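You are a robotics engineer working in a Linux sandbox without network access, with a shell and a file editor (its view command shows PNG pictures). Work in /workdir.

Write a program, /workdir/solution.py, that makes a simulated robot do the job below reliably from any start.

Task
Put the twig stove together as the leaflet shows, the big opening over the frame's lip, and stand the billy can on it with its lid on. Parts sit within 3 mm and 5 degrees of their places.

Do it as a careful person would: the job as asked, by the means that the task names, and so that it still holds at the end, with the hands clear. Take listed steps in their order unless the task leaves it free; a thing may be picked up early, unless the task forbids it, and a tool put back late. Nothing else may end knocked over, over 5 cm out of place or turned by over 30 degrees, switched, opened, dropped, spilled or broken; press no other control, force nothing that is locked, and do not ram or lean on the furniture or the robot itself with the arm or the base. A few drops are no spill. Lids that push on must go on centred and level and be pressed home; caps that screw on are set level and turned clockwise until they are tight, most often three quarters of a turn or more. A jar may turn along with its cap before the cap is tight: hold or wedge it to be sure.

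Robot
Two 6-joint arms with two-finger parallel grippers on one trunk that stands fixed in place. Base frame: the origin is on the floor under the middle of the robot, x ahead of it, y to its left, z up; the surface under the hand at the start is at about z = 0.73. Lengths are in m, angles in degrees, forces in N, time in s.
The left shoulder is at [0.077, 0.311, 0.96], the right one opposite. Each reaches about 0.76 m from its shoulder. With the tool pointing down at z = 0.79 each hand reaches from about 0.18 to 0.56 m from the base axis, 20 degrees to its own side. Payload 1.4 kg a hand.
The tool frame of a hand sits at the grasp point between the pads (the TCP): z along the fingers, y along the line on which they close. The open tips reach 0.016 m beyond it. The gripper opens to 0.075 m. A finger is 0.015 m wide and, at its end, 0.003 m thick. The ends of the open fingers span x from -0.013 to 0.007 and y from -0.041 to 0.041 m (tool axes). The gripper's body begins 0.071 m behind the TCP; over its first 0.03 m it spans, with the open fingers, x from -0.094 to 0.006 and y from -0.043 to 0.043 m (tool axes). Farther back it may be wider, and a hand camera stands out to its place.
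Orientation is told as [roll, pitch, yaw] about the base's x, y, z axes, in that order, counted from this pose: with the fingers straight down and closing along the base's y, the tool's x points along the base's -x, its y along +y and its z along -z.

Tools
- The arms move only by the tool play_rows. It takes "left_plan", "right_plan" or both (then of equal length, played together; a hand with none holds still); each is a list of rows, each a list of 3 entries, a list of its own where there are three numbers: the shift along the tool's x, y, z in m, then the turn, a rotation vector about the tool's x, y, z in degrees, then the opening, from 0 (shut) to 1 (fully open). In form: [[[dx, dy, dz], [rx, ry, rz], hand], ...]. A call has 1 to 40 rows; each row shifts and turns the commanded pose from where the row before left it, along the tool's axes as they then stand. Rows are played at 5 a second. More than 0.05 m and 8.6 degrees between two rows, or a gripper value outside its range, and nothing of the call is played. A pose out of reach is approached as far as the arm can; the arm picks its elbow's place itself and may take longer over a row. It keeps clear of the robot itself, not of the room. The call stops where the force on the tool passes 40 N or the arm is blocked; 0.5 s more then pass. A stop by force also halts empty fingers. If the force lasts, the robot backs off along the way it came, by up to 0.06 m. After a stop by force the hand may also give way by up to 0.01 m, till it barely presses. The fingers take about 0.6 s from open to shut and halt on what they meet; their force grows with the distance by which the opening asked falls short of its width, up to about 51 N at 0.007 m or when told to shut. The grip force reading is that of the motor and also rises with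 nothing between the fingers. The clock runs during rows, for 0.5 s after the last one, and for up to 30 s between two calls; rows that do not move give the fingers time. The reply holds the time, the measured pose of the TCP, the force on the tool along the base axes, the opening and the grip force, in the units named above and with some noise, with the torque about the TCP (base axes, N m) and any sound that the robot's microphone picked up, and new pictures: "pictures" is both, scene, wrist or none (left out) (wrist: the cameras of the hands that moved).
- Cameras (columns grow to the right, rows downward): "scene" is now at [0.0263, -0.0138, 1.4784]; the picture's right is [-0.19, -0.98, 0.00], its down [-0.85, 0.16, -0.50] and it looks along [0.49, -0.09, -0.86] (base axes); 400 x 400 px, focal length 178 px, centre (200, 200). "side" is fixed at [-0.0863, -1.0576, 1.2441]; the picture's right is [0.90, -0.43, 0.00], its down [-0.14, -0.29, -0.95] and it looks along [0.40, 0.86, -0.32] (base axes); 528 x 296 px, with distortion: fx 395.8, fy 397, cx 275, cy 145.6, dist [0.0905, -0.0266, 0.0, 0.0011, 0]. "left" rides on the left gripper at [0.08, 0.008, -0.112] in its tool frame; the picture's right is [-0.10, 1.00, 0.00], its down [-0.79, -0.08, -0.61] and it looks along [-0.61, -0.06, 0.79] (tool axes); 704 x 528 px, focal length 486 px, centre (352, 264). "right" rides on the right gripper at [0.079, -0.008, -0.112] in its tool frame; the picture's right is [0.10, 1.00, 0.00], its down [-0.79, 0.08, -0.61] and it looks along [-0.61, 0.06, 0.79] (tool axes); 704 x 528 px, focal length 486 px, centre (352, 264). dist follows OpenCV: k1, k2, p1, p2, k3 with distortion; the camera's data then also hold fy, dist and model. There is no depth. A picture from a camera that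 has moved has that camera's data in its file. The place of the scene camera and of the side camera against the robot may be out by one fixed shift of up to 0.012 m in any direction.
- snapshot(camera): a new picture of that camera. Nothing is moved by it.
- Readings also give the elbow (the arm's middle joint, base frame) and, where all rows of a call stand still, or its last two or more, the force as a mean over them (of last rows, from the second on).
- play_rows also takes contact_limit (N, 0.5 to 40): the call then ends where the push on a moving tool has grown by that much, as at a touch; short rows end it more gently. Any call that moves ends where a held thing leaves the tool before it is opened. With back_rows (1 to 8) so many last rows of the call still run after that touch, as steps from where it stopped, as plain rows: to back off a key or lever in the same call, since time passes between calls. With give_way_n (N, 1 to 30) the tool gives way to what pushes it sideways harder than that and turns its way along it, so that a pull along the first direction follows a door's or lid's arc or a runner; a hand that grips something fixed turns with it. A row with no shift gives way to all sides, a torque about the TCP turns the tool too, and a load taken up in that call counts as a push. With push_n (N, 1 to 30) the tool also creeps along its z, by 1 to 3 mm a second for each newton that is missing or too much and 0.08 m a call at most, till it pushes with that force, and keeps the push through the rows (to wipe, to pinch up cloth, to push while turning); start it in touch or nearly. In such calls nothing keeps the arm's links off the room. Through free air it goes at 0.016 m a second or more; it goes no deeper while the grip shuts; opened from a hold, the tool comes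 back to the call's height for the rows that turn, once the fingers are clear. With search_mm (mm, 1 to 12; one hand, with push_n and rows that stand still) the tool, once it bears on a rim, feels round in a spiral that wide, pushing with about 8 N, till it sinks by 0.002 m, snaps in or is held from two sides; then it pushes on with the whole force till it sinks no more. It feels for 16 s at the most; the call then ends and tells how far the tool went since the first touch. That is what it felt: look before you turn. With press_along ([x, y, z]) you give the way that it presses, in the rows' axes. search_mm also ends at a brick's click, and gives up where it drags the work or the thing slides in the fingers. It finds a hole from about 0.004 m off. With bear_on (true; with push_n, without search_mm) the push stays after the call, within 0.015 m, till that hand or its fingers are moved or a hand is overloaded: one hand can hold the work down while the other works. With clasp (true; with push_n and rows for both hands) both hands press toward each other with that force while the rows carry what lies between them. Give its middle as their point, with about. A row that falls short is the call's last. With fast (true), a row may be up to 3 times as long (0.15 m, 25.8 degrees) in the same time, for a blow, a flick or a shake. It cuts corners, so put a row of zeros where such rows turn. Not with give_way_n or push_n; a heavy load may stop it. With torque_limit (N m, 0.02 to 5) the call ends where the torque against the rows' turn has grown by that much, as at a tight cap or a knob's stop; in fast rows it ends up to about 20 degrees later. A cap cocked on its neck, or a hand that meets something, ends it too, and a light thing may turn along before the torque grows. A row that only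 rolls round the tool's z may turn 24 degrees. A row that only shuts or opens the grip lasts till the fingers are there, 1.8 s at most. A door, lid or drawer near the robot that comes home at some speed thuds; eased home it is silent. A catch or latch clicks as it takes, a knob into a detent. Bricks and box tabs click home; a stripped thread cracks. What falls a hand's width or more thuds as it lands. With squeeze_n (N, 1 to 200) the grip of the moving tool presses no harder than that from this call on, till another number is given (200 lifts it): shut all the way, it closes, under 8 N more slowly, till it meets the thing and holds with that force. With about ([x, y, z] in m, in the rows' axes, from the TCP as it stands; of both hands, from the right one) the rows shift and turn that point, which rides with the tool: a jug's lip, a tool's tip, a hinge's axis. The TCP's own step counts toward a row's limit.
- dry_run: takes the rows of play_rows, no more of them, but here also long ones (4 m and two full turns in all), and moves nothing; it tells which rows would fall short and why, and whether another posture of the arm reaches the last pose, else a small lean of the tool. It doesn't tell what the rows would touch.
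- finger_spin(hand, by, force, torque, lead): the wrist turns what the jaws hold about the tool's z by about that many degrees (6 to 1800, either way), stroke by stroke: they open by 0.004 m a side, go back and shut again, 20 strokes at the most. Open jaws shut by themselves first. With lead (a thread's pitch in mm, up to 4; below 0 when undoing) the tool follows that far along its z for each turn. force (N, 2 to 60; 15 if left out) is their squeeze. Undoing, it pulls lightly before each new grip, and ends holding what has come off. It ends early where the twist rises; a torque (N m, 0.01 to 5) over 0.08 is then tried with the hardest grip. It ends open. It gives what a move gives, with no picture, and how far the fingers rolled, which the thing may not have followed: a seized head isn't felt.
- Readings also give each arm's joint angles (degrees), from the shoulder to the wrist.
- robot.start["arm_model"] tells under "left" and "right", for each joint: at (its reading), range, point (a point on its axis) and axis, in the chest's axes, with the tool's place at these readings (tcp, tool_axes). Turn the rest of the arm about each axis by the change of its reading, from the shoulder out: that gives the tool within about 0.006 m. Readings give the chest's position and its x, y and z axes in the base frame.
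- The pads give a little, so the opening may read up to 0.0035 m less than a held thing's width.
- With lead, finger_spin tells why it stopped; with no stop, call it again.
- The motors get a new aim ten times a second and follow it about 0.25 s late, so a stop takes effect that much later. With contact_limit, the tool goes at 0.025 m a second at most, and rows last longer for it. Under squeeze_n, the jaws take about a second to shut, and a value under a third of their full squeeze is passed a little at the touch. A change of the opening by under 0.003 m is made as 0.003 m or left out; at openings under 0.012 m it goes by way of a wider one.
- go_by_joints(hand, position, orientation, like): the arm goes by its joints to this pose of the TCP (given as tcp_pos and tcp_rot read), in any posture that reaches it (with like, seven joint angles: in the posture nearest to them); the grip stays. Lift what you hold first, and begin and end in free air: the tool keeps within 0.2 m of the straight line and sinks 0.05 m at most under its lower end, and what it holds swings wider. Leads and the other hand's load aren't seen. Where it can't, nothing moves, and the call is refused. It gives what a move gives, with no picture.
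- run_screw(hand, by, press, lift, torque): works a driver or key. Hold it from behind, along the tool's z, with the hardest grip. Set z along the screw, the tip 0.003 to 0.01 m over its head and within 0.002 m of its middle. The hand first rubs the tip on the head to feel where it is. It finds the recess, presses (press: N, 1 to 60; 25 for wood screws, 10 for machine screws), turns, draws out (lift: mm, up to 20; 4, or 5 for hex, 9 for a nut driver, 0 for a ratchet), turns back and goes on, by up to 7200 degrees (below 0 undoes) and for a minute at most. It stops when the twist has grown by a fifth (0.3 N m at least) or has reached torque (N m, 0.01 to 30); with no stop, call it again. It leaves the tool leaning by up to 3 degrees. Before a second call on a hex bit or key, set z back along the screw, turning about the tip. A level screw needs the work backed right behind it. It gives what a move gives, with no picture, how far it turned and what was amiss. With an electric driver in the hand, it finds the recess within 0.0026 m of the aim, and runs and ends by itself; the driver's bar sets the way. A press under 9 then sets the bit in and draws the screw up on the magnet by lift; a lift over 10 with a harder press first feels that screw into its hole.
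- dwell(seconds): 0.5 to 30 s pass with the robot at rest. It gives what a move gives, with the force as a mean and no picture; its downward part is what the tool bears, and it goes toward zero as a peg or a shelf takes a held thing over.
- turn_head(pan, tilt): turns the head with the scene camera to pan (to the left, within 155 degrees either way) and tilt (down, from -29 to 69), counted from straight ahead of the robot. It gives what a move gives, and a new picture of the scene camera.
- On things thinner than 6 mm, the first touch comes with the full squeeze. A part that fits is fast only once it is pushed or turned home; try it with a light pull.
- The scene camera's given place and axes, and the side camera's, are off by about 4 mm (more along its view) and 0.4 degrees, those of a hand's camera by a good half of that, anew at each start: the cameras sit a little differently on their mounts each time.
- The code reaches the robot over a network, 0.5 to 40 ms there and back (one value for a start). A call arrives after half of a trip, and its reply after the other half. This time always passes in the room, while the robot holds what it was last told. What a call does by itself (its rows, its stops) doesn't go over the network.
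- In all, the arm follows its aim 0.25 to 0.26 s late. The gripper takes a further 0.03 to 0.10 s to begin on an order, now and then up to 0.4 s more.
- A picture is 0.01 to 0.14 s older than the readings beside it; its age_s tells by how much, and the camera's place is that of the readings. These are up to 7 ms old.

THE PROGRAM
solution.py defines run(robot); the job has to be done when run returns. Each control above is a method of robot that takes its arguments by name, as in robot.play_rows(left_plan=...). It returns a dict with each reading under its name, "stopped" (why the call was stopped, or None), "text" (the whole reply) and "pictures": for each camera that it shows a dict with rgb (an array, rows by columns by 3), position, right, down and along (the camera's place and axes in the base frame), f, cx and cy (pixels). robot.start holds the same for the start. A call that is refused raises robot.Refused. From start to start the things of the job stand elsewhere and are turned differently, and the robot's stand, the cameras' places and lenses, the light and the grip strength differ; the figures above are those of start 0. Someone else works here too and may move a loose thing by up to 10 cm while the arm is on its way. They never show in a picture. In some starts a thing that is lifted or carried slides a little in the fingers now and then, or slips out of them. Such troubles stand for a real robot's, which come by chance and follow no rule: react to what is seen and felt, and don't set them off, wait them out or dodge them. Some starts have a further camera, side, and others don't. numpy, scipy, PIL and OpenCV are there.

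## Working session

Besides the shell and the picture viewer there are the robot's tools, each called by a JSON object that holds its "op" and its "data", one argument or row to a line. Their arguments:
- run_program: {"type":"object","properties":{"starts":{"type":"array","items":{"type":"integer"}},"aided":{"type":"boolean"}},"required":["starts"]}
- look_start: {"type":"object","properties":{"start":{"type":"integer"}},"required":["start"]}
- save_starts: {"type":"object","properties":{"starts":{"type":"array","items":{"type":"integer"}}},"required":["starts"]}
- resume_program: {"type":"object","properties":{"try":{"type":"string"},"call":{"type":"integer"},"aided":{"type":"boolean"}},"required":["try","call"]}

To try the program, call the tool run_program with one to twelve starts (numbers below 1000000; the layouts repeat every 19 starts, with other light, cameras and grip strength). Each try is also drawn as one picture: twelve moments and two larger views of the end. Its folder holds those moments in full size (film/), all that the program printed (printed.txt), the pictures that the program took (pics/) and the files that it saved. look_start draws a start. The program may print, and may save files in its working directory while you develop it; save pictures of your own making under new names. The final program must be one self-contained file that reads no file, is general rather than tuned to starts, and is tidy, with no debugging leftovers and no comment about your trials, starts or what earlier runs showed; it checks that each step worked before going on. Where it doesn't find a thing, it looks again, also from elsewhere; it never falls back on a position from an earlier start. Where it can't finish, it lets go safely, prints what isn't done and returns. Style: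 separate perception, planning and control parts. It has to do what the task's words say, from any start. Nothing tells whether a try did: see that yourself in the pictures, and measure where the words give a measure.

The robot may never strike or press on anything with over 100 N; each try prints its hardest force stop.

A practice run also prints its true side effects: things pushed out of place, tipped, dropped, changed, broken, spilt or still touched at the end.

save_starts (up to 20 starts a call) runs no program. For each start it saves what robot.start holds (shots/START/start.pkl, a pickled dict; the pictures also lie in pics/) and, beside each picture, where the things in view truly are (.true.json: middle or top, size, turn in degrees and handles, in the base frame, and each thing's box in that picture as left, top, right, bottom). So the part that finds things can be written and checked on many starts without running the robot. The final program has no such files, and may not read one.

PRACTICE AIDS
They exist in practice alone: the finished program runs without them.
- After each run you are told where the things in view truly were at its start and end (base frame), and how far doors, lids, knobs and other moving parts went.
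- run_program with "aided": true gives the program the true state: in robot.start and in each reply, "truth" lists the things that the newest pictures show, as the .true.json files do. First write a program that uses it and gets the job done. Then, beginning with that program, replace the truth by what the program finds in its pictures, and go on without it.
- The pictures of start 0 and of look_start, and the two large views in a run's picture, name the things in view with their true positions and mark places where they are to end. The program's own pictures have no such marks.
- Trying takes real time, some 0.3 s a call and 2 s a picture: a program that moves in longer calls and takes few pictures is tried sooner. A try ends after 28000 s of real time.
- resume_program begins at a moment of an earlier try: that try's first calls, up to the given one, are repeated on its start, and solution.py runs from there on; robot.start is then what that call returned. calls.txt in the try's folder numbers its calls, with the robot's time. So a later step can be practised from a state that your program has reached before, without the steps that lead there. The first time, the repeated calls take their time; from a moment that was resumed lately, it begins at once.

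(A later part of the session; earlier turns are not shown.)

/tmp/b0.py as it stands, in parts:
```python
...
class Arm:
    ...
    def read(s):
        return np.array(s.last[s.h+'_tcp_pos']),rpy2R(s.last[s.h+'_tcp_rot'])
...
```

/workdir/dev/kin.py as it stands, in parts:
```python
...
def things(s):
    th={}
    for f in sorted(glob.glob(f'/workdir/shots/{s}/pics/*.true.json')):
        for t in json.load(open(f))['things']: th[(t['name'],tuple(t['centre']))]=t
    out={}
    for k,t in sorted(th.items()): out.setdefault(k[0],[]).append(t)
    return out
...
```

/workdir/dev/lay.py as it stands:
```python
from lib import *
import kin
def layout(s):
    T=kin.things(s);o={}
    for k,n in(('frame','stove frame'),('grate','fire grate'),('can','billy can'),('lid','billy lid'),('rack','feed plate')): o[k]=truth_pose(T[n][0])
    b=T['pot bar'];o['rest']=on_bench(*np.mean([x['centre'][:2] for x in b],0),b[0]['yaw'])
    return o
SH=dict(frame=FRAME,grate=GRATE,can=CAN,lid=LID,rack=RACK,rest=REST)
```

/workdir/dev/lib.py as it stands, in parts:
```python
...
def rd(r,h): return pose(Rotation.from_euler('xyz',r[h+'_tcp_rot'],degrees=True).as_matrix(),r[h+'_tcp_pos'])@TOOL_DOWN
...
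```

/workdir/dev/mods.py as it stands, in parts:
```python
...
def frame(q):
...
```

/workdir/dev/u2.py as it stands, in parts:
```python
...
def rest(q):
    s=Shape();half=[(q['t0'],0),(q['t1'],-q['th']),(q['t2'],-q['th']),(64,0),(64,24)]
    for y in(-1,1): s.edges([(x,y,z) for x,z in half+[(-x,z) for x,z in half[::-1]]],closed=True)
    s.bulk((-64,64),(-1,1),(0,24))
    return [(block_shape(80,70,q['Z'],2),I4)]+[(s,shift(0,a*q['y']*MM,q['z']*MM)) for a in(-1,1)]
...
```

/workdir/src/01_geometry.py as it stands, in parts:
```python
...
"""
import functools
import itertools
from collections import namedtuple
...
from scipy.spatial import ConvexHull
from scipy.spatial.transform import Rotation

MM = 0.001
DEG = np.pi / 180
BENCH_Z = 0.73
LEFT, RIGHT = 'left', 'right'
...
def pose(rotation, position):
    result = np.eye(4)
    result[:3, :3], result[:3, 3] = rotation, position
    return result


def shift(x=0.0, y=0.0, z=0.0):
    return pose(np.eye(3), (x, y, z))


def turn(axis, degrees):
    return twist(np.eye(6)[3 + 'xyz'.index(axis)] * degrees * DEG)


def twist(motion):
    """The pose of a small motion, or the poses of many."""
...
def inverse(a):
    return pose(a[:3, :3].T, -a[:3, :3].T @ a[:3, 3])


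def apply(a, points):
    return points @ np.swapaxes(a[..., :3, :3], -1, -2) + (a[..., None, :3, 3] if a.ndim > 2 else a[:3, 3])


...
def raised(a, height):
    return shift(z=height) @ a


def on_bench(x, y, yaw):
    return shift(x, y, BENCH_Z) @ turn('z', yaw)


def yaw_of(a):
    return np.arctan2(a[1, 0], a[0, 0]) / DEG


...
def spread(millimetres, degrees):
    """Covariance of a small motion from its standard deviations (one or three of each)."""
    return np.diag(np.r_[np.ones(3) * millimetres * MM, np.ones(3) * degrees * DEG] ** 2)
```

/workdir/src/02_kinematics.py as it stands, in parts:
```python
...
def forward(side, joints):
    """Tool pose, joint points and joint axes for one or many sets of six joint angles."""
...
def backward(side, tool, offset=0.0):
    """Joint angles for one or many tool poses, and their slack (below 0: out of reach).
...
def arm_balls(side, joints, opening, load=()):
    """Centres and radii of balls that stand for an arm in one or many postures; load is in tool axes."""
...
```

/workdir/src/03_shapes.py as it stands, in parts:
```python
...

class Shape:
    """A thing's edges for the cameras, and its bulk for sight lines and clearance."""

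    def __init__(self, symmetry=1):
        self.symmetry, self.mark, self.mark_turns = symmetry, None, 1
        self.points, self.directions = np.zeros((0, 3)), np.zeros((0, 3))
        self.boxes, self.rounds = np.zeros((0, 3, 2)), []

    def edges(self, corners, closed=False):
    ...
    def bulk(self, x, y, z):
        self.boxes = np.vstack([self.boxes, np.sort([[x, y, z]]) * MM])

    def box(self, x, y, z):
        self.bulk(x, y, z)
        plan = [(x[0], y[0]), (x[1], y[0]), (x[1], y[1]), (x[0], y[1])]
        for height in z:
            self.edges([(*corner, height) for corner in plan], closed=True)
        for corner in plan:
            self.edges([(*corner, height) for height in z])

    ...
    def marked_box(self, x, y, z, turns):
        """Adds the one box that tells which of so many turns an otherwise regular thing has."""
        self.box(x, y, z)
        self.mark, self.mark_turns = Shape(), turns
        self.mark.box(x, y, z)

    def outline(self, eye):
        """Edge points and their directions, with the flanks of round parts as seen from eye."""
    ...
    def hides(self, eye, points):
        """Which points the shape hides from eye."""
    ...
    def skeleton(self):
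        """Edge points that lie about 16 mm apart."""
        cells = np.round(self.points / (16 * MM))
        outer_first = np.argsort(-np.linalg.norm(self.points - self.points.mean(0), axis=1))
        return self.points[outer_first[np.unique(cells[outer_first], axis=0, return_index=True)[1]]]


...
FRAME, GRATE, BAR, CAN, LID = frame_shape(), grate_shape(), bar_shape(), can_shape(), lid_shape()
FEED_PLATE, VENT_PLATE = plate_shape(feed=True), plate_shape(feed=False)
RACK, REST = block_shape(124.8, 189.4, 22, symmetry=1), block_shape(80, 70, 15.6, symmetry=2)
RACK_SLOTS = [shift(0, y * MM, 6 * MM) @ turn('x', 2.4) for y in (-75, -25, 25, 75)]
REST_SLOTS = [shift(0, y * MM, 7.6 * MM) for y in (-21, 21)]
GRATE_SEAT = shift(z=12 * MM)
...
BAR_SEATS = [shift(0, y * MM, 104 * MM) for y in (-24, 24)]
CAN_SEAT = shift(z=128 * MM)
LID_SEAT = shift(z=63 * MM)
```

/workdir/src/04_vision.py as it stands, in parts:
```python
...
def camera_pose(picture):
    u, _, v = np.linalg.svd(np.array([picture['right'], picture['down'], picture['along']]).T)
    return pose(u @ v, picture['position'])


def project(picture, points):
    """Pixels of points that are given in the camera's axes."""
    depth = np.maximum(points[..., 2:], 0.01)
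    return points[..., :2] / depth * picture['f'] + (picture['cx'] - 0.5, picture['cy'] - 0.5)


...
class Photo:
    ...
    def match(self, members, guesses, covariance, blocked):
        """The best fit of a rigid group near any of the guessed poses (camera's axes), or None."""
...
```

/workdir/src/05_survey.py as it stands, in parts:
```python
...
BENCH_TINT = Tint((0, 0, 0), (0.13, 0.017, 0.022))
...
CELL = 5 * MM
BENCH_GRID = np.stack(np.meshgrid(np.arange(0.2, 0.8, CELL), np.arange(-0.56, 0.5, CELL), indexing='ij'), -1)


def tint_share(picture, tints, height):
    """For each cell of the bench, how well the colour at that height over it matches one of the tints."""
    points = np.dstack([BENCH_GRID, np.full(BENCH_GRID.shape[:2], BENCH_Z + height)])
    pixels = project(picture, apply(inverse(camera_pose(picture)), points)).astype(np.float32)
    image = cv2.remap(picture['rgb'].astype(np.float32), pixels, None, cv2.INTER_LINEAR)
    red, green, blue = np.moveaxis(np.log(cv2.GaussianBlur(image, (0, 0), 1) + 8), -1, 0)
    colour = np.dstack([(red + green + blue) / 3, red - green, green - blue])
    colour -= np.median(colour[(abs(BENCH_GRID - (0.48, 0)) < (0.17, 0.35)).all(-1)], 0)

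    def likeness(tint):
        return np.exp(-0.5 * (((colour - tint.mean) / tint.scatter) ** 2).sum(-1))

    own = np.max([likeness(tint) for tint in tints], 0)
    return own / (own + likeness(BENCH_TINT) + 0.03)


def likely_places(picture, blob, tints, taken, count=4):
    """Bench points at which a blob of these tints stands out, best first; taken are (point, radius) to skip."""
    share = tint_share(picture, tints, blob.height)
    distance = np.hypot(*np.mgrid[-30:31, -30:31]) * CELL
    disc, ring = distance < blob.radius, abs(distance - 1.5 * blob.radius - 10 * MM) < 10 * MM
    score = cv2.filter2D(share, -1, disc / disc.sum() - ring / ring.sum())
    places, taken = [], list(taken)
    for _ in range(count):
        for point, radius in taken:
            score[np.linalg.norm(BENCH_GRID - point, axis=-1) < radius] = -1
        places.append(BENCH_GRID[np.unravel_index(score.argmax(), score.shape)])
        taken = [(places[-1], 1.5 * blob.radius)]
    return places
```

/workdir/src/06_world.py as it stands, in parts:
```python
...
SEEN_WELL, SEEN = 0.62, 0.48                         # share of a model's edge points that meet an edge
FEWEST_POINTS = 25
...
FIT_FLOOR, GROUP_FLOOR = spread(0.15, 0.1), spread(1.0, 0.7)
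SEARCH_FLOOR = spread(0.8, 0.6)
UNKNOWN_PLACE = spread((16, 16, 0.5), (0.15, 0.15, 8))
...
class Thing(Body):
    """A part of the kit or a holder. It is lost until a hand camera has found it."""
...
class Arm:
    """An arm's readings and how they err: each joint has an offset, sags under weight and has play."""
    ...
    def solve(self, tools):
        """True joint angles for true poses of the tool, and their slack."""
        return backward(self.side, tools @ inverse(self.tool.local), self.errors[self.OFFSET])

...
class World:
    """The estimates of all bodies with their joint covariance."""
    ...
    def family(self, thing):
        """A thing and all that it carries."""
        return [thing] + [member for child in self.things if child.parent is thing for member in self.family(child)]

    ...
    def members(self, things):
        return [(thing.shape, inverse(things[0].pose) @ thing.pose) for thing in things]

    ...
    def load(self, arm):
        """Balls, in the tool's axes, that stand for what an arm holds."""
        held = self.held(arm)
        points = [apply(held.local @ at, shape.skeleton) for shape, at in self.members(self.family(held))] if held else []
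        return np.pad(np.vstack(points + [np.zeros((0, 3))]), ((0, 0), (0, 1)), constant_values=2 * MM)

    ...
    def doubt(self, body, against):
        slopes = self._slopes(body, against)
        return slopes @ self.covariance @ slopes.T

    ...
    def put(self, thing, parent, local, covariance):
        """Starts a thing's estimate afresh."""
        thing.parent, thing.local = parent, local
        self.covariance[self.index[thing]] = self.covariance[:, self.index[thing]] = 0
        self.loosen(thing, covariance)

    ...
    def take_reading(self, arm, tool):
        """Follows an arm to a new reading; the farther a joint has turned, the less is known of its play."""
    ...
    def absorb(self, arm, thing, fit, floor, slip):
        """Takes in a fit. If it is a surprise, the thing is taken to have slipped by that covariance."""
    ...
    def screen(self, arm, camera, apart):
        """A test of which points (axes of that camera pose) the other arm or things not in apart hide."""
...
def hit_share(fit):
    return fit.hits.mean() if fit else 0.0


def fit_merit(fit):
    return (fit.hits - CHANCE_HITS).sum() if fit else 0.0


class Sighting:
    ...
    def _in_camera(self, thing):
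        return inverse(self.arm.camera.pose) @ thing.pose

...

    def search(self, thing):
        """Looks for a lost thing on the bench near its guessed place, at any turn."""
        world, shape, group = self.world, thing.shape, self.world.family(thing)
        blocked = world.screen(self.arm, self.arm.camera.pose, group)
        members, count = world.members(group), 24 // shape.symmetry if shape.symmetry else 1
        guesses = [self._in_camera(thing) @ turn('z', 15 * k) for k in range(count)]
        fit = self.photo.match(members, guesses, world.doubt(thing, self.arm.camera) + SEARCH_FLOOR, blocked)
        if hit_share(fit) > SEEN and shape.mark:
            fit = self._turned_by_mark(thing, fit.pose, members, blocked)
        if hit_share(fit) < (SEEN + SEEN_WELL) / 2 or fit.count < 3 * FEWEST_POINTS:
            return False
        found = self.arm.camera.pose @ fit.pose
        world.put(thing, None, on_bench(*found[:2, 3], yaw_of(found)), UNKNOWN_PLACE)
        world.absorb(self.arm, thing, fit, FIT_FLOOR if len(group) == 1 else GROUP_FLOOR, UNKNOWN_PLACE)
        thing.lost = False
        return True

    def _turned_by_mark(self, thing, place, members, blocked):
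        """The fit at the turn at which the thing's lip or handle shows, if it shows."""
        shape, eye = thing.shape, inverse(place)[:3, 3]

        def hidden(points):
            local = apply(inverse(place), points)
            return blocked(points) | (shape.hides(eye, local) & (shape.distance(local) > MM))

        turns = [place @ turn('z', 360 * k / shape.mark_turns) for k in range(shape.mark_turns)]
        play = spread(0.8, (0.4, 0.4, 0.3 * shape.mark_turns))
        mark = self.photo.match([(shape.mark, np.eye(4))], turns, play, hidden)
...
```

View /workdir/v/a.png

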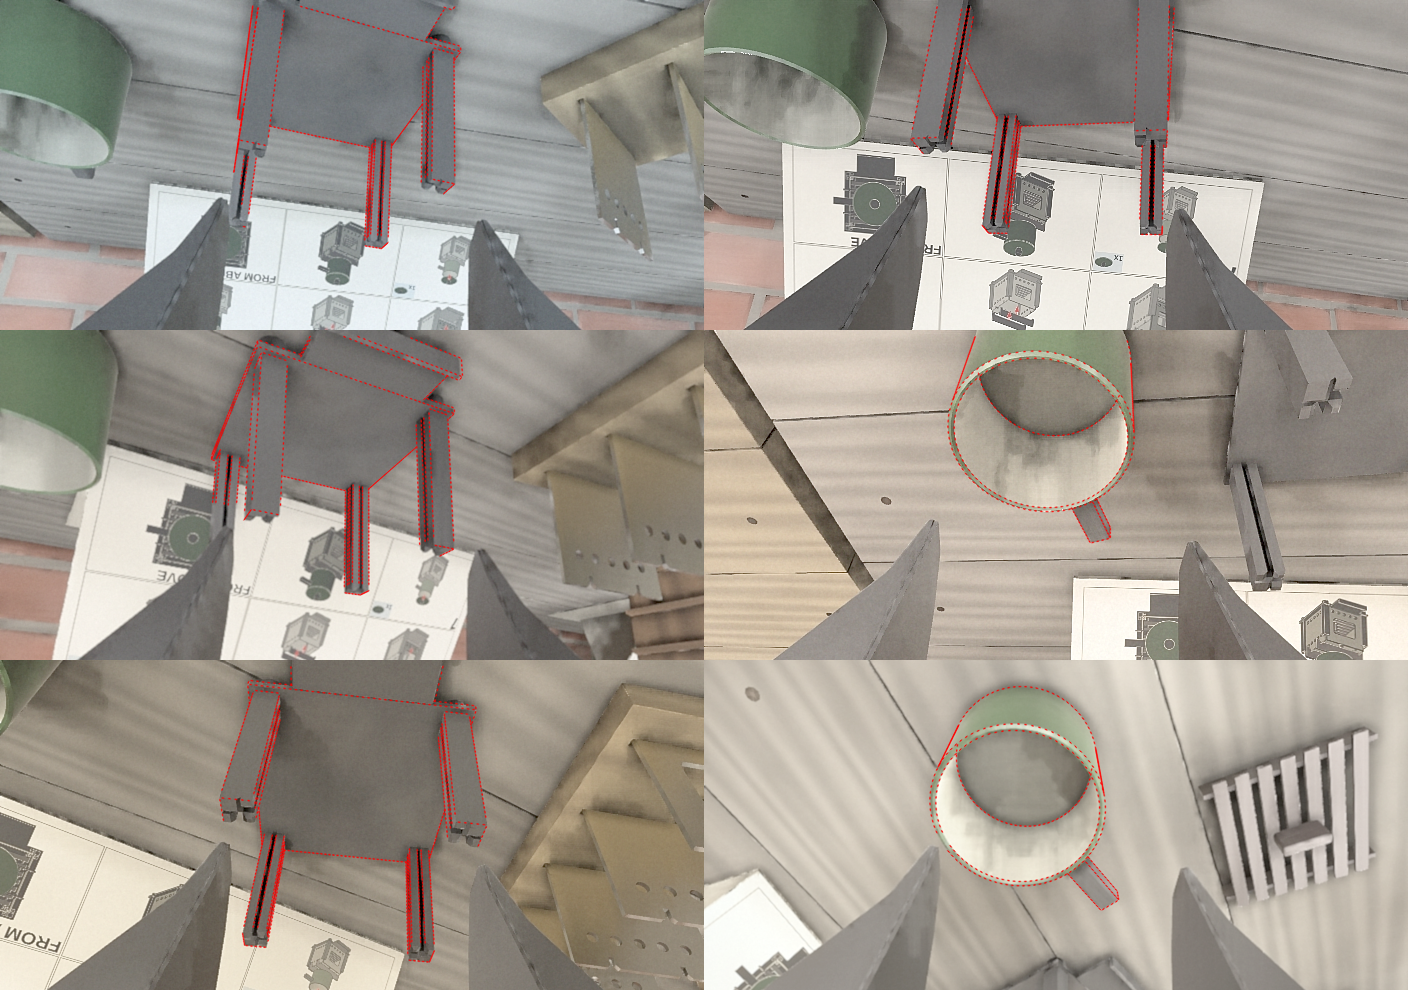

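```bash
cd /workdir; python3 - <<'E'
p='src/03_shapes.py';s=open(p).read()
s=s.replace('''        self.symmetry, self.mark, self.mark_turns = symmetry, None, 1
''','''        self.symmetry, self.mark = symmetry, None
''')
s=s.replace('''        self.box(x, y, z)
        self.mark, self.mark_turns = Shape(), turns
        self.mark.box(x, y, z)
''','''        self.mark = Mark(Shape(), turns, copy.copy(self))
        self.mark.shape.box(x, y, z)
        self.box(x, y, z)
''')
s=s.replace('''class Shape:''','''Mark = namedtuple('Mark', 'shape turns rest')


class Shape:''')
open(p,'w').write(s)
p='src/01_geometry.py';s=open(p).read()
s=s.replace("import functools\n","import copy\nimport functools\n");open(p,'w').write(s)
p='src/06_world.py';s=open(p).read()
i=s.index("    def search(self, thing):")
s=s[:i]+'''    def search(self, thing):
        """Looks for a lost thing on the bench near its guessed place, at any turn; tells if it is there."""
        world, shape, group = self.world, thing.shape, self.world.family(thing)
        count = 24 // shape.symmetry if shape.symmetry else 1
        guesses = [self._in_camera(thing) @ turn('z', 15 * k) for k in range(count)]
        fit = self.photo.match(world.members(group), guesses, world.doubt(thing, self.arm.camera) + SEARCH_FLOOR,
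                               world.screen(self.arm, self.arm.camera.pose, group))
        if hit_share(fit) < (SEEN + SEEN_WELL) / 2 or fit.count < 3 * FEWEST_POINTS:
            return False
        found = self.arm.camera.pose @ fit.pose
        world.put(thing, None, on_bench(*found[:2, 3], yaw_of(found)), UNKNOWN_PLACE)
        world.absorb(self.arm, thing, fit, GROUP_FLOOR, UNKNOWN_PLACE)
        return True

    def mark_turn(self, thing):
        """By how many degrees a thing's lip or handle shows turned from where it is expected, or None."""
        mark, place = thing.shape.mark, self._in_camera(thing)
        blocked = self.world.screen(self.arm, self.arm.camera.pose, self.world.family(thing))

        def hidden(points):
            return blocked(points) | mark.rest.hides(inverse(place)[:3, 3], apply(inverse(place), points))

        guesses = [place @ turn('z', 360 * k / mark.turns) for k in range(mark.turns)]
        play = spread(0.8, (0.4, 0.4, 0.3 * mark.turns))
        fit = self.photo.match([(mark.shape, np.eye(4))], guesses, play, hidden)
        return yaw_of(inverse(place) @ fit.pose) if hit_share(fit) > SEEN and fit_merit(fit) > 8 else None
'''
open(p,'w').write(s)
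E
cat > src/07_plan.py <<'E'


# ======================================================================================================
# Planning: clearance and routes
# ======================================================================================================

ROUTE_MARGIN = 22 * MM
FAR_ENOUGH = 50 * MM
KIT_HEIGHT = 0.11
NEIGHBOUR_GAP, NEIGHBOUR_HEIGHT = 0.165, 0.2
PARKED = {side: backward(side, shift(0.27, y, 1.0) @ TOOL_DOWN)[0] for side, y in ((LEFT, 0.4), (RIGHT, -0.4))}


class Patch:
    """The kit's own part of the bench. Beside and behind it stand other people's things and the leaflet."""

    def __init__(self, footprints):
        points, middles = np.vstack(footprints), np.array([(f.min(0) + f.max(0)) / 2 for f in footprints])
        self.sides = ConvexHull(points).equations
        self.low, self.high = points.min(0), points.max(0)
        bench, wide = BENCH_Z / MM, (-2000, 2000)
        beside = (bench, bench + NEIGHBOUR_HEIGHT / MM)
        self.surroundings = Shape()
        self.surroundings.bulk(wide, wide, (0, bench))
        self.surroundings.bulk((400, 2000), ((middles[:, 1].max() + NEIGHBOUR_GAP) / MM, 2000), beside)
        self.surroundings.bulk((200, 2000), ((middles[:, 1].max() + NEIGHBOUR_GAP) / MM, 2000), (bench, bench + 40))
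        self.surroundings.bulk((200, 2000), ((middles[:, 1].min() - NEIGHBOUR_GAP) / MM, -2000), beside)
        for height in range(0, 400, 50):
            self.surroundings.bulk((self.high[0] / MM + 15 + 0.35 * height, 2000), wide, (0, bench + height + 50))
        self.surroundings.bulk((-2000, 140), wide, (0, 900))
        self.surroundings.bulk((-2000, 70), (-90, 90), (0, 2000))

    def overhang(self, points):
        """How far points lie outside the patch."""
        return (points[..., :2] @ self.sides[:, :2].T + self.sides[:, 2]).max(-1)


def distance_to(scene, points):
    """Distance of points from the things of a scene, up to FAR_ENOUGH and the largest ball."""
    result = np.full(points.shape[:-1], FAR_ENOUGH + 0.06)
    for thing, place in scene.items():
        local = apply(inverse(place), points.reshape(-1, 3)).reshape(points.shape)
        beyond = np.maximum(thing.shape.points.min(0) - local, local - thing.shape.points.max(0))
        near = beyond.max(-1) < result
        result[near] = np.minimum(result[near], thing.shape.distance(local[near]))
    return result


class Space:
    """The room that one arm has in a scene, at one opening of its fingers and with one load."""

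    def __init__(self, patch, arm, scene, opening, load=(), other=None, ceiling_of_unknown=0.0):
        self.patch, self.arm, self.scene, self.opening, self.load = patch, arm, scene, opening, load
        self.other, self.floor = other, BENCH_Z + ceiling_of_unknown

    def clearance(self, joints):
        centres, radii = arm_balls(self.arm.side, joints, self.opening, self.load)
        distance = np.minimum(distance_to(self.scene, centres), self.patch.surroundings.distance(centres))
        distance = np.minimum(distance, np.maximum(centres[..., 2] - self.floor, 0.2 - centres[..., 0]))
        if self.other is not None:
            between = cdist(centres.reshape(-1, 3), self.other[0]) - self.other[1] - 15 * MM
            distance = np.minimum(distance, between.min(1).reshape(distance.shape))
        return np.minimum((distance - radii).min(-1), FAR_ENOUGH)


def joint_line(side, a, b, step):
    """Postures from a (left out) to b, the hand moving by about step between them."""
    ends = forward(side, np.array([a, b])).tool[:, :3, 3]
    count = int(np.ceil((np.linalg.norm(ends[1] - ends[0]) + 0.2 * abs(b - a).max()) / step))
    return np.linspace(a, b, max(count, 1) + 1)[1:]


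def plan_route(space, start, goal, random):
    """Corner postures of a short clear way to goal, or None: a lazily checked random roadmap."""
    arm, ends = space.arm, np.array([start, goal])
    tools, end_clearance = forward(arm.side, ends).tool, space.clearance(ends)

    def clear(joints):
        away = cdist(forward(arm.side, joints).tool[:, :3, 3], tools[:, :3, 3])
        needed = np.minimum((end_clearance - 2 * MM + 0.2 * away).min(1), ROUTE_MARGIN)
        return space.clearance(joints) > needed

    if clear(joint_line(arm.side, start, goal, 8 * MM)).all():
        return [goal]
    rises = [raised(tool, height) for tool in tools for height in (0.02, 0.05, 0.09, 0.13, 0.18)]
    scattered = tools[np.arange(140) % 2] @ twist(random.normal(size=(140, 6)) * np.repeat([0, 12 * DEG], 3))
    scattered[:, :3, 3] += random.normal(size=(140, 3)) * (0.06, 0.08, 0.05) + (-0.03, 0, 0.08)
    joints, slack = backward(arm.side, np.vstack([rises, scattered]), arm.errors[arm.OFFSET])
    nodes = np.vstack([joints[slack > 2], PARKED[arm.side]])
    nodes = np.vstack([ends, nodes[clear(nodes)]])
    tips = forward(arm.side, nodes).tool[:, :3, 3]
    cost = cdist(tips, tips) + 0.15 * cdist(nodes, nodes) + 0.02
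    checked = set()
    for _ in range(600):
        before = dijkstra(cost, indices=1, return_predecessors=True)[1]
        if before[0] < 0:
            return None
        way = [0]
        while way[-1] != 1:
            way.append(before[way[-1]])
        for a, b in zip(way, way[1:]):
            if (a, b) not in checked and not clear(joint_line(arm.side, nodes[a], nodes[b], 8 * MM)).all():
                cost[a, b] = cost[b, a] = 0
                break
            checked.add((a, b))
        else:
            return nodes[way[1:]]
    return None


# ======================================================================================================
# Planning: grips, and which arm takes which part to which seat
# ======================================================================================================

Grips = namedtuple('Grips', 'tools tilts opening rise')
Step = namedtuple('Step', 'parts base seats depth')
Move = namedtuple('Move', 'merit arm part grip seat')

PAD_MIDDLE = 7 * MM
HOVER = 14 * MM
AMPLE, GOOD, USABLE = 16, 8, 2                       # merits of a move: its least slack or clearance


def grips(anchors, opening, rise, tilts=(-8, 0, 10, 20, 28, 36, 44, 52)):
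    """Tool poses in a thing's axes that pinch it across y at each anchor, from either end, at each tilt."""
    cases = list(itertools.product(anchors, (0, 180), tilts))
    tools = [anchor @ turn('z', flip) @ turn('y', -tilt) @ TOOL_DOWN @ shift(z=-PAD_MIDDLE)
             for anchor, flip, tilt in cases]
    return Grips(np.array(tools), np.array([abs(tilt) for *_, tilt in cases]), opening * MM / FULL_OPENING, rise * MM)


PLATE_GRIPS = grips([shift(x * MM, 0, 85 * MM) for x in (-18, 0, 18)], opening=24, rise=40)
GRIPS = {
    FEED_PLATE: PLATE_GRIPS,
    VENT_PLATE: PLATE_GRIPS,
    GRATE: grips([shift(z=32 * MM) @ turn('z', 90)], opening=26, rise=32),
    BAR: grips([shift(z=22 * MM)], opening=22, rise=28),
    CAN: grips([turn('z', a) @ shift(0, 42.5 * MM, 57 * MM) for a in range(0, 360, 20)], opening=28, rise=36),
    LID: grips([shift(z=24 * MM) @ turn('z', a) for a in range(0, 180, 20)], opening=44, rise=32),
    FRAME: grips([turn('z', a) @ shift(52 * MM, 52 * MM, 55 * MM) @ turn('z', b)
                  for a in range(0, 360, 90) for b in (0, 90)], opening=40, rise=70),
}


def equal_turns(shape, any_turn=False):
    """The turns about its own axis in which a part may take its seat."""
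    return [turn('z', a) for a in range(0, 360, 20 if any_turn or not shape.symmetry else 360 // shape.symmetry)]


def lift_out(part, scene):
    """How far a part has to rise to be clear of what it stands in or on."""
    heights = np.arange(25, 130, 5) * MM
    points = apply(scene[part], part.shape.skeleton) + heights[:, None, None] * (0, 0, 1)
    around = {thing: place for thing, place in scene.items() if thing is part.parent}
    return heights[np.argmax(distance_to(around, points).min(1) > 12 * MM)]


def merits(arm, tools, heights, space=None):
    """The merit of each tool pose with the vertical way over it: reach, and clearance if a space is given."""
    joints, slack = arm.solve(np.stack([raised(tools, height) for height in heights], -3))
    merit = np.minimum(slack.min(-1), AMPLE)
    within = merit > 0
    if space and within.any():
        merit[within] = np.minimum(merit[within], 4 * space.clearance(joints[within]).min(-1) / MM)
    return merit


class Planner:
    """Chooses moves, the building site, ways to shift things on the bench, and views."""

    def __init__(self, world, patch):
        self.world, self.patch, self.random = world, patch, np.random.default_rng(0)

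    def space(self, arm, opening=None):
        """The room that an arm has now."""
        world, other = self.world, self.world.other(arm)
        unknown = KIT_HEIGHT if any(thing.lost for thing in world.things) else 0.0
        return Space(self.patch, arm, world.scene(), arm.opening if opening is None else opening, world.load(arm),
                     arm_balls(other.side, other.joints, other.opening, world.load(other)), unknown)

    def picks(self, arm, part, scene):
        """The grips in which an arm can take up a part, or the one in which it holds it, and their merits."""
        if part.parent is arm.tool:
            return inverse(part.local)[None], np.array([AMPLE])
        if part not in scene:
            return np.zeros((0, 4, 4)), np.zeros(0)
        options = GRIPS[part.shape]
        heights = np.linspace(0, max(options.rise + 10 * MM, lift_out(part, scene)), 3)
        merit = merits(arm, scene[part] @ options.tools, heights, Space(self.patch, arm, scene, options.opening))
        merit -= 0.05 * options.tilts
        return options.tools[merit > 0], merit[merit > 0]

    def moves(self, step, scene, any_turn=False):
        """The best way to share out a step's parts among its seats, as a list of moves."""
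        table = {}
        for k, seat in enumerate(step.seats):
            neighbours = {part: scene[step.base] @ other for part, other in
                          zip(step.parts, step.seats[:k] + step.seats[k + 1:])}
            for part in step.parts:
                table[part, k] = max((self._move(arm, part, step, seat, scene, neighbours, any_turn)
                                      for arm in self.world.arms), key=lambda move: move.merit)
        choices = [[table[pair] for pair in zip(step.parts, order)]
                   for order in itertools.permutations(range(len(step.seats)))]
        return max(choices, key=lambda moves: min(m.merit for m in moves) + 0.1 * sum(m.merit for m in moves))

    def _move(self, arm, part, step, seat, scene, neighbours, any_turn):
        tools, picking = self.picks(arm, part, scene)
        if not len(tools):
            return Move(-AMPLE, arm, part, None, seat)
        seats = seat @ np.array(equal_turns(part.shape, any_turn and part.shape is CAN))
        placing = scene[step.base] @ seats[:, None] @ tools
        heights = np.linspace(0, step.depth + HOVER, 4)
        reach = np.minimum(merits(arm, placing, heights), picking).ravel()
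        best = np.argsort(-reach)[:40]
        around = {thing: place for thing, place in scene.items() if thing is not part}
        solids = [(thing, place) for thing, place in neighbours.items()]
        space = Space(self.patch, arm, {**around, **{copy.copy(thing): place for thing, place in solids}},
                      GRIPS[part.shape].opening)
        merit = np.minimum(reach[best], merits(arm, placing.reshape(-1, 4, 4)[best], heights, space))
        turned, grip = divmod(best[merit.argmax()], len(tools))
        return Move(merit.max(), arm, part, tools[grip], seats[turned])

    def rehearse(self, steps, scene):
        """The least merit of all moves of these steps."""
        scene, least = dict(scene), AMPLE
        for step in steps:
            for move in self.moves(step, scene, any_turn=True):
                scene[move.part], least = scene[step.base] @ move.seat, min(least, move.merit)
            if least < 0:
                break
        return least

    def with_thing_at(self, thing, place):
        """The scene as it would be with a thing, and all that it carries, at another place."""
        group = self.world.family(thing)
        return {**self.world.scene(), **{member: place @ inverse(thing.pose) @ member.pose for member in group}}

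    def room_for(self, thing, places):
        """Clearance of a thing at these places from the others and from the patch's rim."""
        group = self.world.family(thing)
        others = {other: place for other, place in self.world.scene().items() if other not in group}
        points = apply(places, np.vstack([apply(at, s.skeleton) for s, at in self.world.members(group)]))
        return np.minimum(distance_to(others, points), 25 * MM - self.patch.overhang(points)).min(-1)

    def sites(self, frame, steps):
        """Free places for the frame from which the arms can reach the seats, the most promising first."""
        now, scene = frame.pose, self.world.scene()
        axes = (*(np.arange(a, b, 12 * MM) for a, b in zip(self.patch.low, self.patch.high)), np.arange(-90, 91, 9.0))
        x, y, yaw = (axis.ravel() for axis in np.meshgrid(*axes))
        cost = 25 * np.hypot(x - now[0, 3], y - now[1, 3]) + 0.04 * abs(yaw)
        places = twist(np.column_stack([x, y, 0 * x + BENCH_Z, 0 * x, 0 * x, (yaw + yaw_of(now)) * DEG]))
        others = {thing: place for thing, place in scene.items() if thing.root is not frame}
        free = distance_to(others, apply(places, FRAME_CORNERS)).min(1) > 8 * MM
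        free &= self.patch.overhang(apply(places, FRAME_CORNERS)).max(1) < 15 * MM
        places, cost, merit = places[free], cost[free], np.full(free.sum(), float(AMPLE))
        for step in steps:
            if step.base is frame and step.parts[0].shape is not CAN:
                merit = np.minimum(merit, self._reach(step, scene, places))
                places, cost, merit = places[merit > 0], cost[merit > 0], merit[merit > 0]
        return places[np.argsort(cost - merit)], np.sort(cost - merit)

    def _reach(self, step, scene, frames):
        """By reach alone, a step's merit for each of many places of the frame."""
        table = np.full((len(step.parts), len(step.seats), len(frames)), -1.0)
        for (i, part), arm in itertools.product(enumerate(step.parts), self.world.arms):
            tools, picking = self.picks(arm, part, scene)
            for (k, seat), turned in itertools.product(enumerate(step.seats), equal_turns(part.shape)):
                near = np.linalg.norm((frames @ seat)[:, :2, 3] - SHOULDER[arm.side][:2], axis=1) < 0.68
                if len(tools) and near.any():
                    placing = merits(arm, frames[near, None] @ (seat @ turned @ tools), [step.depth + HOVER])
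                    table[i, k, near] = np.maximum(table[i, k, near], np.minimum(placing, picking).max(1))
        return np.max([table[range(len(order)), order].min(0)
                       for order in itertools.permutations(range(len(step.seats)))], 0)


FRAME_CORNERS = FRAME.skeleton[FRAME.skeleton[:, 2] < 13 * MM]
E
sed -i 's/^from scipy.spatial.transform import Rotation/from scipy.spatial.distance import cdist\nfrom scipy.spatial.transform import Rotation/' src/01_geometry.py
cat > dev/fake.py <<'E'
from lay import *
def fake(s,o=None):
    o=o or layout(s)
    rack=Thing('rack',RACK,None);rest=Thing('rest',REST,None)
    T=[Thing('frame',FRAME,None),Thing('grate',GRATE,None),Thing('can',CAN,None),Thing('lid',LID,None),rack,rest]
    for t in T: t.local=o[t.name];t.lost=False
    T+=[Thing('plate%d'%k,VENT_PLATE if k else FEED_PLATE,None,rack,RACK_SLOTS[k]) for k in range(4)]+[Thing('bar%d'%k,BAR,None,rest,REST_SLOTS[k]) for k in range(2)]
    st=pickle.load(open('/workdir/shots/0/start.pkl','rb'))
    arms=[Arm(h,rd(st,h),camera_pose(st['pictures'][h])) for h in(LEFT,RIGHT)];W=World(arms,T);N={t.name:t for t in T}
    for a in arms: W.take_reading(a,forward(a.side,PARKED[a.side]).tool)
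    f=N['frame']
    steps=[Step([N['grate']],f,[GRATE_SEAT],.088),Step([N['plate%d'%k] for k in(1,2,3)],f,VENT_SEATS,.088),Step([N['plate0']],f,[FEED_SEAT],.088),
      Step([N['bar0'],N['bar1']],f,BAR_SEATS,.014),Step([N['can']],f,[CAN_SEAT],0),Step([N['lid']],N['can'],[LID_SEAT],.005)]
    P=Planner(W,Patch([apply(t.pose,t.shape.skeleton)[:,:2] for t in T[:6]]))
    return W,P,N,steps
def tilt(g): return np.degrees(np.arccos(-g[2,2])) if g is not None else -1
E
cat > dev/w6.py <<'E'
from fake import *
for s in map(int,sys.argv[1:]):
    W,P,N,steps=fake(s);f=N['frame'];t0=time.time()
    pk=[max([0,*P.picks(W.arms[0],N['plate%d'%k],W.scene())[1]]) for k in range(4)]
    if min(pk)<8: N['rack'].local=shift(-.038)@N['rack'].local
    now=P.rehearse(steps,W.scene());t1=time.time()
    S,c=P.sites(f,steps);t2=time.time()
    print(s,'picks',np.round(pk),'now %.0f'%now,len(S),'sites  %.1fs %.1fs'%(t1-t0,t2-t1))
    for p,cc in list(zip(S,c))[:300:60]:
        sc=P.with_thing_at(f,p);o=''
        for st in steps:
            for m in P.moves(st,sc,True): sc[m.part]=sc[st.base]@m.seat;o+=f' {m.part.name[0]}{m.arm.side[0].upper()}{m.merit:.0f}/{tilt(m.grip):.0f}'
        print('    %.3f %.3f d %.0f rot %.0f  score %.1f'%(p[0,3],p[1,3],np.linalg.norm((p-f.pose)[:2,3])*1000,yaw_of(inverse(f.pose)@p),-cc),o,flush=True)
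E
cd dev; export OMP_NUM_THREADS=1 OPENBLAS_NUM_THREADS=1; (python3 w6.py 0 1 2 4 5 > /tmp/o1 2>&1 & python3 w6.py 6 13 15 16 > /tmp/o2 2>&1; wait); cat /tmp/o1 /tmp/o2
```

```text
0 picks [16. 16. 16.  4.] now -16 163 sites  0.4s 12.7s
    0.471 0.004 d 96 rot -0  score 10.9  gL15/20 pL13/52 pL14/36 pL15/20 pL15/20 bL15/20 bL15/28 cR15/20 lR15/28
    0.483 -0.008 d 81 rot 72  score 7.4  gR15/28 pR9/52 pL15/20 pL12/20 pR15/28 bR15/20 bL15/20 cR15/20 lR15/28
    0.495 -0.056 d 70 rot 90  score -1.5  gR9/8 pL10/44 pL14/36 pL4/8 pR15/28 bR15/20 bR15/20 cR15/20 lR15/28
1 picks [16. 16. 16. 16.] now -37 904 sites  0.4s 15.4s
    0.558 -0.033 d 61 rot 36  score 10.8  gR14/36 pR14/36 pL14/44 pR13/52 pR14/36 bL14/36 bL14/36 cR14/36 lR14/36
    0.534 -0.033 d 85 rot 45  score 9.9  gR15/28 pR14/36 pL14/44 pR13/52 pR15/28 bR15/28 bL14/36 cR15/28 lR14/36
    0.558 -0.117 d 101 rot -45  score 9.5  gR15/28 pR14/36 pR14/44 pR14/44 pR15/28 bR15/28 bR14/36 cR15/28 lR14/36
    0.558 -0.129 d 111 rot -36  score 9.2  gR15/28 pR14/36 pR14/44 pR11/52 pR15/28 bR14/36 bR15/20 cR15/28 lR14/28
    0.546 -0.141 d 128 rot -36  score 8.8  gR15/20 pR14/36 pR14/44 pR13/52 pR15/28 bR14/36 bR15/20 cR15/20 lR15/28
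2 picks [16. 16. 15.  0.] now -2 61 sites  0.1s 13.0s
    0.467 0.052 d 155 rot 18  score 2.9  gL15/20 pL13/52 pL15/28 pL7/8 pL16/10 bL16/10 bL15/20 cR15/28 lR14/36
    0.539 0.124 d 128 rot 90  score -6.3  gL13/20 pL-4/44 pL15/20 pL0/8 pL14/36 bL15/28 bL15/20 cR13/52 lL14/44
4 picks [16. 16. 14.  0.] now 4 1153 sites  1.3s 15.6s
    0.501 0.096 d 4 rot -9  score 5.2  gL15/20 pL15/10 pL15/28 pL6/8 pL8/52 bL15/28 bL16/10 cR14/44 lL15/28
    0.465 0.156 d 66 rot -0  score 4.0  gL16/10 pL16/10 pL16/10 pL6/8 pL15/28 bL16/10 bL16/0 cR14/44 lL15/28
    0.513 0.120 d 25 rot 36  score 3.6  gL15/20 pL7/52 pL15/20 pL6/8 pL15/20 bL15/20 bL16/10 cR14/44 lL15/28
    0.525 0.072 d 38 rot -0  score 3.3  gL15/20 pL14/44 pL15/20 pL4/28 pL10/52 bL14/36 bL15/20 cR14/44 lL15/28
    0.501 0.120 d 21 rot 18  score 3.0  gL16/10 pL16/10 pL16/10 pL4/28 pL15/28 bL15/20 bL16/10 cR14/44 lL15/28
5 picks [16. 16. 12.  0.] now -16 198 sites  0.4s 17.3s
    0.499 0.080 d 145 rot -0  score 1.1  gL15/28 pL6/52 pL15/20 pL5/8 pL15/20 bL15/20 bL14/10 cR14/36 lR14/44
    0.511 0.044 d 107 rot -18  score -2.4  gL15/28 pL7/52 pL15/20 pL1/28 pL14/44 bL15/28 bL9/20 cR14/36 lR14/44
    0.523 0.068 d 124 rot -36  score -3.3  gL15/28 pL14/36 pL15/20 pL5/8 pL1/52 bL14/44 bL15/20 cR14/36 lR14/44
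    0.511 0.044 d 107 rot 72  score -4.6  gL12/20 pL7/52 pL5/36 pL1/28 pL15/20 bL15/20 bR14/28 cR14/36 lR14/36
6 picks [16. 16. 16.  0.] now -9 308 sites  0.5s 14.2s
    0.541 -0.055 d 10 rot 9  score 12.8  gR15/28 pR14/44 pL14/44 pL-7/44 pL14/36 bL14/44 bL13/52 cR15/28 lR14/36
    0.541 -0.079 d 30 rot -36  score 11.6  gR15/28 pL14/44 pL14/44 pR14/44 pR14/44 bR15/20 bR14/36 cR15/28 lR14/36
    0.553 -0.067 d 17 rot -54  score 10.8  gL-2/44 pL14/44 pL14/44 pR14/44 pR14/44 bR15/28 bR15/28 cR15/28 lR14/36
    0.541 -0.091 d 42 rot -63  score 9.8  gR3/36 pL14/44 pL13/52 pR14/44 pR14/44 bR15/20 bR15/28 cR15/28 lR15/28
    0.493 -0.055 d 57 rot 81  score 8.4  gR15/20 pR13/52 pL15/28 pL8/36 pR14/44 bR15/20 bL6/36 cR15/20 lR15/28
13 picks [16. 16. 16. 16.] now 5 431 sites  1.0s 10.4s
    0.527 -0.080 d 11 rot -18  score 13.2  gR15/28 pR14/36 pR14/36 pL14/36 pR14/36 bR15/20 bR15/28 cR15/20 lR15/28
    0.539 -0.080 d 5 rot 36  score 11.8  gR15/20 pR14/36 pR14/36 pL13/52 pL14/36 bL14/44 bL14/44 cR15/28 lR14/36
    0.515 -0.092 d 23 rot 63  score 11.1  gR15/20 pR14/36 pR14/36 pL14/36 pR14/36 bR15/20 bL14/36 cR15/20 lR15/28
    0.527 -0.128 d 45 rot -45  score 10.5  gR15/8 pR14/36 pR14/36 pL13/52 pR14/36 bR15/20 bR15/20 cR15/20 lR15/28
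    0.491 -0.092 d 46 rot -72  score 9.4  gR16/8 pL14/36 pR14/36 pL5/52 pL14/36 bR16/10 bL12/44 cR15/20 lR15/20
15 picks [16. 16. 16. 15.] now -2 0 sites  0.1s 12.7s
16 picks [16. 16. 16.  0.] now -16 0 sites  0.1s 12.3s
```

```bash
cd /workdir/dev; cat > w7.py <<'E'
from fake import *
def why(sp,j):
    c,r=arm_balls(sp.arm.side,j,sp.opening,sp.load);d={t.name:(t.shape.distance(apply(inverse(p),c))-r) for t,p in sp.scene.items()}
    for k,b in enumerate(sp.patch.surroundings.boxes):
        s=Shape();s.boxes=b[None];d['box%d'%k]=s.distance(c)-r
    k=min(d,key=lambda k:d[k].min());return f'{k}:{d[k].min()*1000:.0f}(b{d[k].argmin()})'
if __name__=='__main__':
  for s in map(int,sys.argv[1:]):
    W,P,N,steps=fake(s);a=W.arms[0];p=N['plate3'];G=PLATE_GRIPS;sp=Space(P.patch,a,W.scene(),G.opening)
    print(s,p.pose[:3,3],P.patch.high)
    for i,g in enumerate(G.tools):
        j,sl=a.solve(np.array([raised(p.pose@g,h) for h in(0,.025,.05)]))
        if sl[0]>-3: print('  ',i//16,i//8%2,G.tilts[i],sl.round(),(j[2]/DEG).round(),why(sp,j[0]))
E
python3 w7.py 0 2 16
```

```text
0 [0.5775 0.1779 0.736 ] [0.6404 0.2434]
   0 0 10 [ 8.  4. -7.] [-13.  72.  14.  87.  -7. -58.] box1:-7(b33)
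   0 0 20 [22. 18. 13.] [-10.  55.  46.  67. -16. -60.] box1:-25(b33)
   0 0 28 [33. 29. 24.] [ -8.  50.  57.  58. -24. -61.] box1:-36(b33)
   0 0 36 [43. 39. 34.] [ -5.  46.  66.  50. -32. -62.] box1:-45(b33)
   0 0 44 [46. 46. 44.] [ -3.  44.  73.  43. -40. -62.] box1:-51(b33)
   0 0 52 [38. 38. 38.] [ -0.  42.  79.  35. -48. -62.] box1:-54(b33)
   0 1 8 [5. 5. 5.] [ -5.  51.  57.  67.  -6. 113.] plate3:7(b2)
   0 1 0 [2. 2. 2.] [ -8.  56.  46.  76.   1. 116.] plate3:7(b12)
   0 1 10 [-1. -1. -9.] [-11.  72.  14.  97.  10. 119.] plate3:7(b12)
   1 0 10 [ 2. -7. -7.] [-15.  72.  14.  87.  -7. -57.] plate3:7(b12)
   1 0 20 [17. 13.  8.] [-12.  59.  39.  69. -16. -58.] box1:-8(b33)
   1 0 28 [28. 24. 19.] [-10.  52.  53.  59. -23. -60.] box1:-19(b33)
   1 0 36 [39. 35. 30.] [ -7.  48.  63.  50. -31. -60.] box1:-28(b33)
   1 0 44 [47. 45. 41.] [ -5.  45.  71.  42. -39. -60.] box1:-34(b33)
   1 0 52 [39. 39. 39.] [ -3.  43.  77.  33. -47. -59.] box1:-37(b33)
   1 1 8 [3. 3. 3.] [ -7.  53.  53.  69.  -6. 115.] plate3:7(b12)
   1 1 0 [0. 0. 0.] [-10.  59.  39.  79.   1. 118.] plate3:7(b12)
   2 0 20 [11.  7.  2.] [-14.  64.  29.  74. -16. -57.] plate3:7(b2)
   2 0 28 [23. 19. 14.] [-12.  55.  48.  61. -23. -58.] box1:-2(b33)
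   2 0 36 [35. 31. 26.] [ -9.  50.  59.  51. -30. -58.] box1:-11(b33)
   2 0 44 [45. 42. 37.] [ -7.  47.  68.  41. -38. -58.] box1:-17(b33)
   2 0 52 [40. 40. 40.] [ -5.  44.  76.  32. -46. -57.] box1:-20(b33)
   2 1 8 [1. 1. 1.] [ -9.  56.  47.  71.  -6. 117.] plate3:7(b2)
   2 1 0 [-1. -1. -1.] [-11.  64.  29.  84.   1. 119.] plate3:7(b2)
2 [0.6304 0.2777 0.736 ] [0.6939 0.3431]
   1 0 52 [ 0. -7. -7.] [  9.  76.  14.  81. -51. -81.] box1:-35(b33)
   2 0 52 [ 1. -7. -7.] [  7.  76.  14.  79. -51. -78.] box1:-18(b33)
16 [0.5968 0.2895 0.736 ] [0.734  0.3538]
   0 0 10 [ 1. -7. -7.] [ -1.  72.  14.  91. -10. -82.] box1:-0(b33)
   0 0 20 [ 4. -1. -7.] [  3.  72.  14.  90. -20. -85.] box1:-18(b33)
   0 0 28 [ 5.  1. -7.] [  5.  72.  14.  91. -28. -88.] box1:-30(b33)
   0 0 36 [ 4.  1. -7.] [  8.  73.  14.  91. -36. -91.] box1:-39(b33)
   0 0 44 [ 2. -7. -7.] [ 10.  74.  14.  93. -44. -95.] box1:-45(b33)
   0 1 8 [ 5.  1. -7.] [ 8. 73. 14. 91. -8. 89.] plate3:7(b12)
   0 1 0 [ 4. -0. -7.] [ 5. 72. 14. 91.  0. 92.] plate3:7(b12)
   0 1 10 [ 1. -7. -7.] [ 2. 72. 14. 93. 10. 95.] plate3:7(b12)
   1 0 10 [-0. -7. -9.] [ -3.  72.  14.  90.  -9. -80.] plate3:7(b2)
   1 0 20 [ 3. -7. -7.] [  1.  72.  14.  90. -20. -83.] box1:-0(b33)
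   1 0 28 [ 5.  1. -7.] [  3.  72.  14.  90. -28. -86.] box1:-12(b33)
   1 0 36 [ 5.  2. -7.] [  6.  73.  14.  90. -36. -89.] box1:-21(b33)
   1 0 44 [ 5.  1. -7.] [  8.  74.  14.  91. -44. -92.] box1:-27(b33)
   1 0 52 [ 2. -5. -7.] [ 11.  76.  14.  93. -52. -96.] box1:-30(b33)
   1 1 8 [ 5.  1. -7.] [ 6. 73. 14. 91. -8. 91.] plate3:7(b12)
   1 1 0 [ 3. -4. -7.] [ 4. 72. 14. 91.  0. 93.] plate3:7(b2)
   1 1 10 [-0. -7. -9.] [ 0. 72. 14. 93. 10. 97.] plate3:7(b2)
   2 0 20 [ 2. -7. -7.] [ -1.  72.  14.  89. -19. -81.] plate3:7(b2)
   2 0 28 [ 5.  1. -7.] [  1.  72.  14.  89. -28. -84.] box1:6(b33)
   2 0 36 [ 6.  3. -7.] [  4.  73.  14.  89. -36. -86.] box1:-3(b33)
   2 0 44 [ 6.  3. -7.] [  6.  74.  14.  89. -44. -89.] box1:-9(b33)
   2 0 52 [ 5.  2. -7.] [  9.  76.  14.  90. -52. -93.] box1:-12(b33)
   2 1 8 [ 5.  1. -7.] [ 4. 73. 14. 90. -8. 93.] plate3:7(b12)
   2 1 0 [ 2. -7. -7.] [ 2. 72. 14. 91.  0. 95.] plate3:7(b12)
```

```bash
cd /workdir; python3 - <<'E'
p='src/05_survey.py';s=open(p).read()
i=s.index("def tint_share");j=s.index("def likely_places")
s=s[:i]+'''def bench_colours(picture, height):
    """For each cell of the bench the colour that shows at that height over it, against the bench's own."""
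    points = np.dstack([BENCH_GRID, np.full(BENCH_GRID.shape[:2], BENCH_Z + height)])
    pixels = project(picture, apply(inverse(camera_pose(picture)), points)).astype(np.float32)
    image = cv2.remap(picture['rgb'].astype(np.float32), pixels, None, cv2.INTER_LINEAR)
    red, green, blue = np.moveaxis(np.log(cv2.GaussianBlur(image, (0, 0), 1) + 8), -1, 0)
    colours = np.dstack([(red + green + blue) / 3, red - green, green - blue])
    return colours - np.median(colours[(abs(BENCH_GRID - (0.48, 0)) < (0.17, 0.35)).all(-1)], 0)


def likeness(colours, tint):
    return np.exp(-0.5 * (((colours - tint.mean) / tint.scatter) ** 2).sum(-1))


def free_to_the_left(picture, outline):
    """The y up to which the bench is bare to the left of the things that have these outline points."""
    eye = np.array(picture['position'])
    shadow = eye + (outline - eye) * (BENCH_Z - eye[2]) / (outline[:, 2:] - eye[2])
    x, y = np.moveaxis(BENCH_GRID, -1, 0)
    strip = (y > shadow[:, 1].max() + 20 * MM) & (abs(x - 0.51) < 0.14)
    coloured = np.linalg.norm(bench_colours(picture, 0)[..., 1:], axis=-1) > 0.08
    taken = (coloured & strip).sum(0) >= 3
    return y[0, taken.argmax() if taken.any() else -1] - 10 * MM


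'''+s[j:]
s=s.replace('''    share = tint_share(picture, tints, blob.height)
''','''    colours = bench_colours(picture, blob.height)
    own = np.max([likeness(colours, tint) for tint in tints], 0)
    share = own / (own + likeness(colours, BENCH_TINT) + 0.03)
''')
s=s.replace("np.arange(-0.56, 0.5, CELL)","np.arange(-0.56, 0.56, CELL)")
open(p,'w').write(s)
E
cd dev; cat > w8.py <<'E'
from fake import *
D=pickle.load(open('/tmp/heads.pkl','rb'))
for s,p,o in D:
    pts=np.vstack([apply(o['rack']@at,sh.skeleton) for sh,at in GROUP['plate holder']])
    fl=min(t['centre'][1] for t in kin.things(s%19)['flower head'])-.027
    print(s,'%.3f true %.3f  centre+ %.3f'%(free_to_the_left(p,pts),fl,o['rack'][1,3]+.165))
E
python3 w8.py
```

```text
19 0.375 true 0.383  centre+ 0.320
20 0.325 true 0.333  centre+ 0.318
21 0.420 true 0.433  centre+ 0.425
22 0.420 true 0.433  centre+ 0.413
23 0.465 true 0.483  centre+ 0.476
24 0.415 true 0.433  centre+ 0.409
25 0.305 true 0.333  centre+ 0.312
26 0.360 true 0.383  centre+ 0.364
27 0.460 true 0.483  centre+ 0.470
28 0.420 true 0.433  centre+ 0.359
29 0.375 true 0.383  centre+ 0.352
31 0.375 true 0.383  centre+ 0.339
32 0.320 true 0.333  centre+ 0.320
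34 0.375 true 0.383  centre+ 0.353
35 0.470 true 0.483  centre+ 0.445
36 0.315 true 0.333  centre+ 0.321
```

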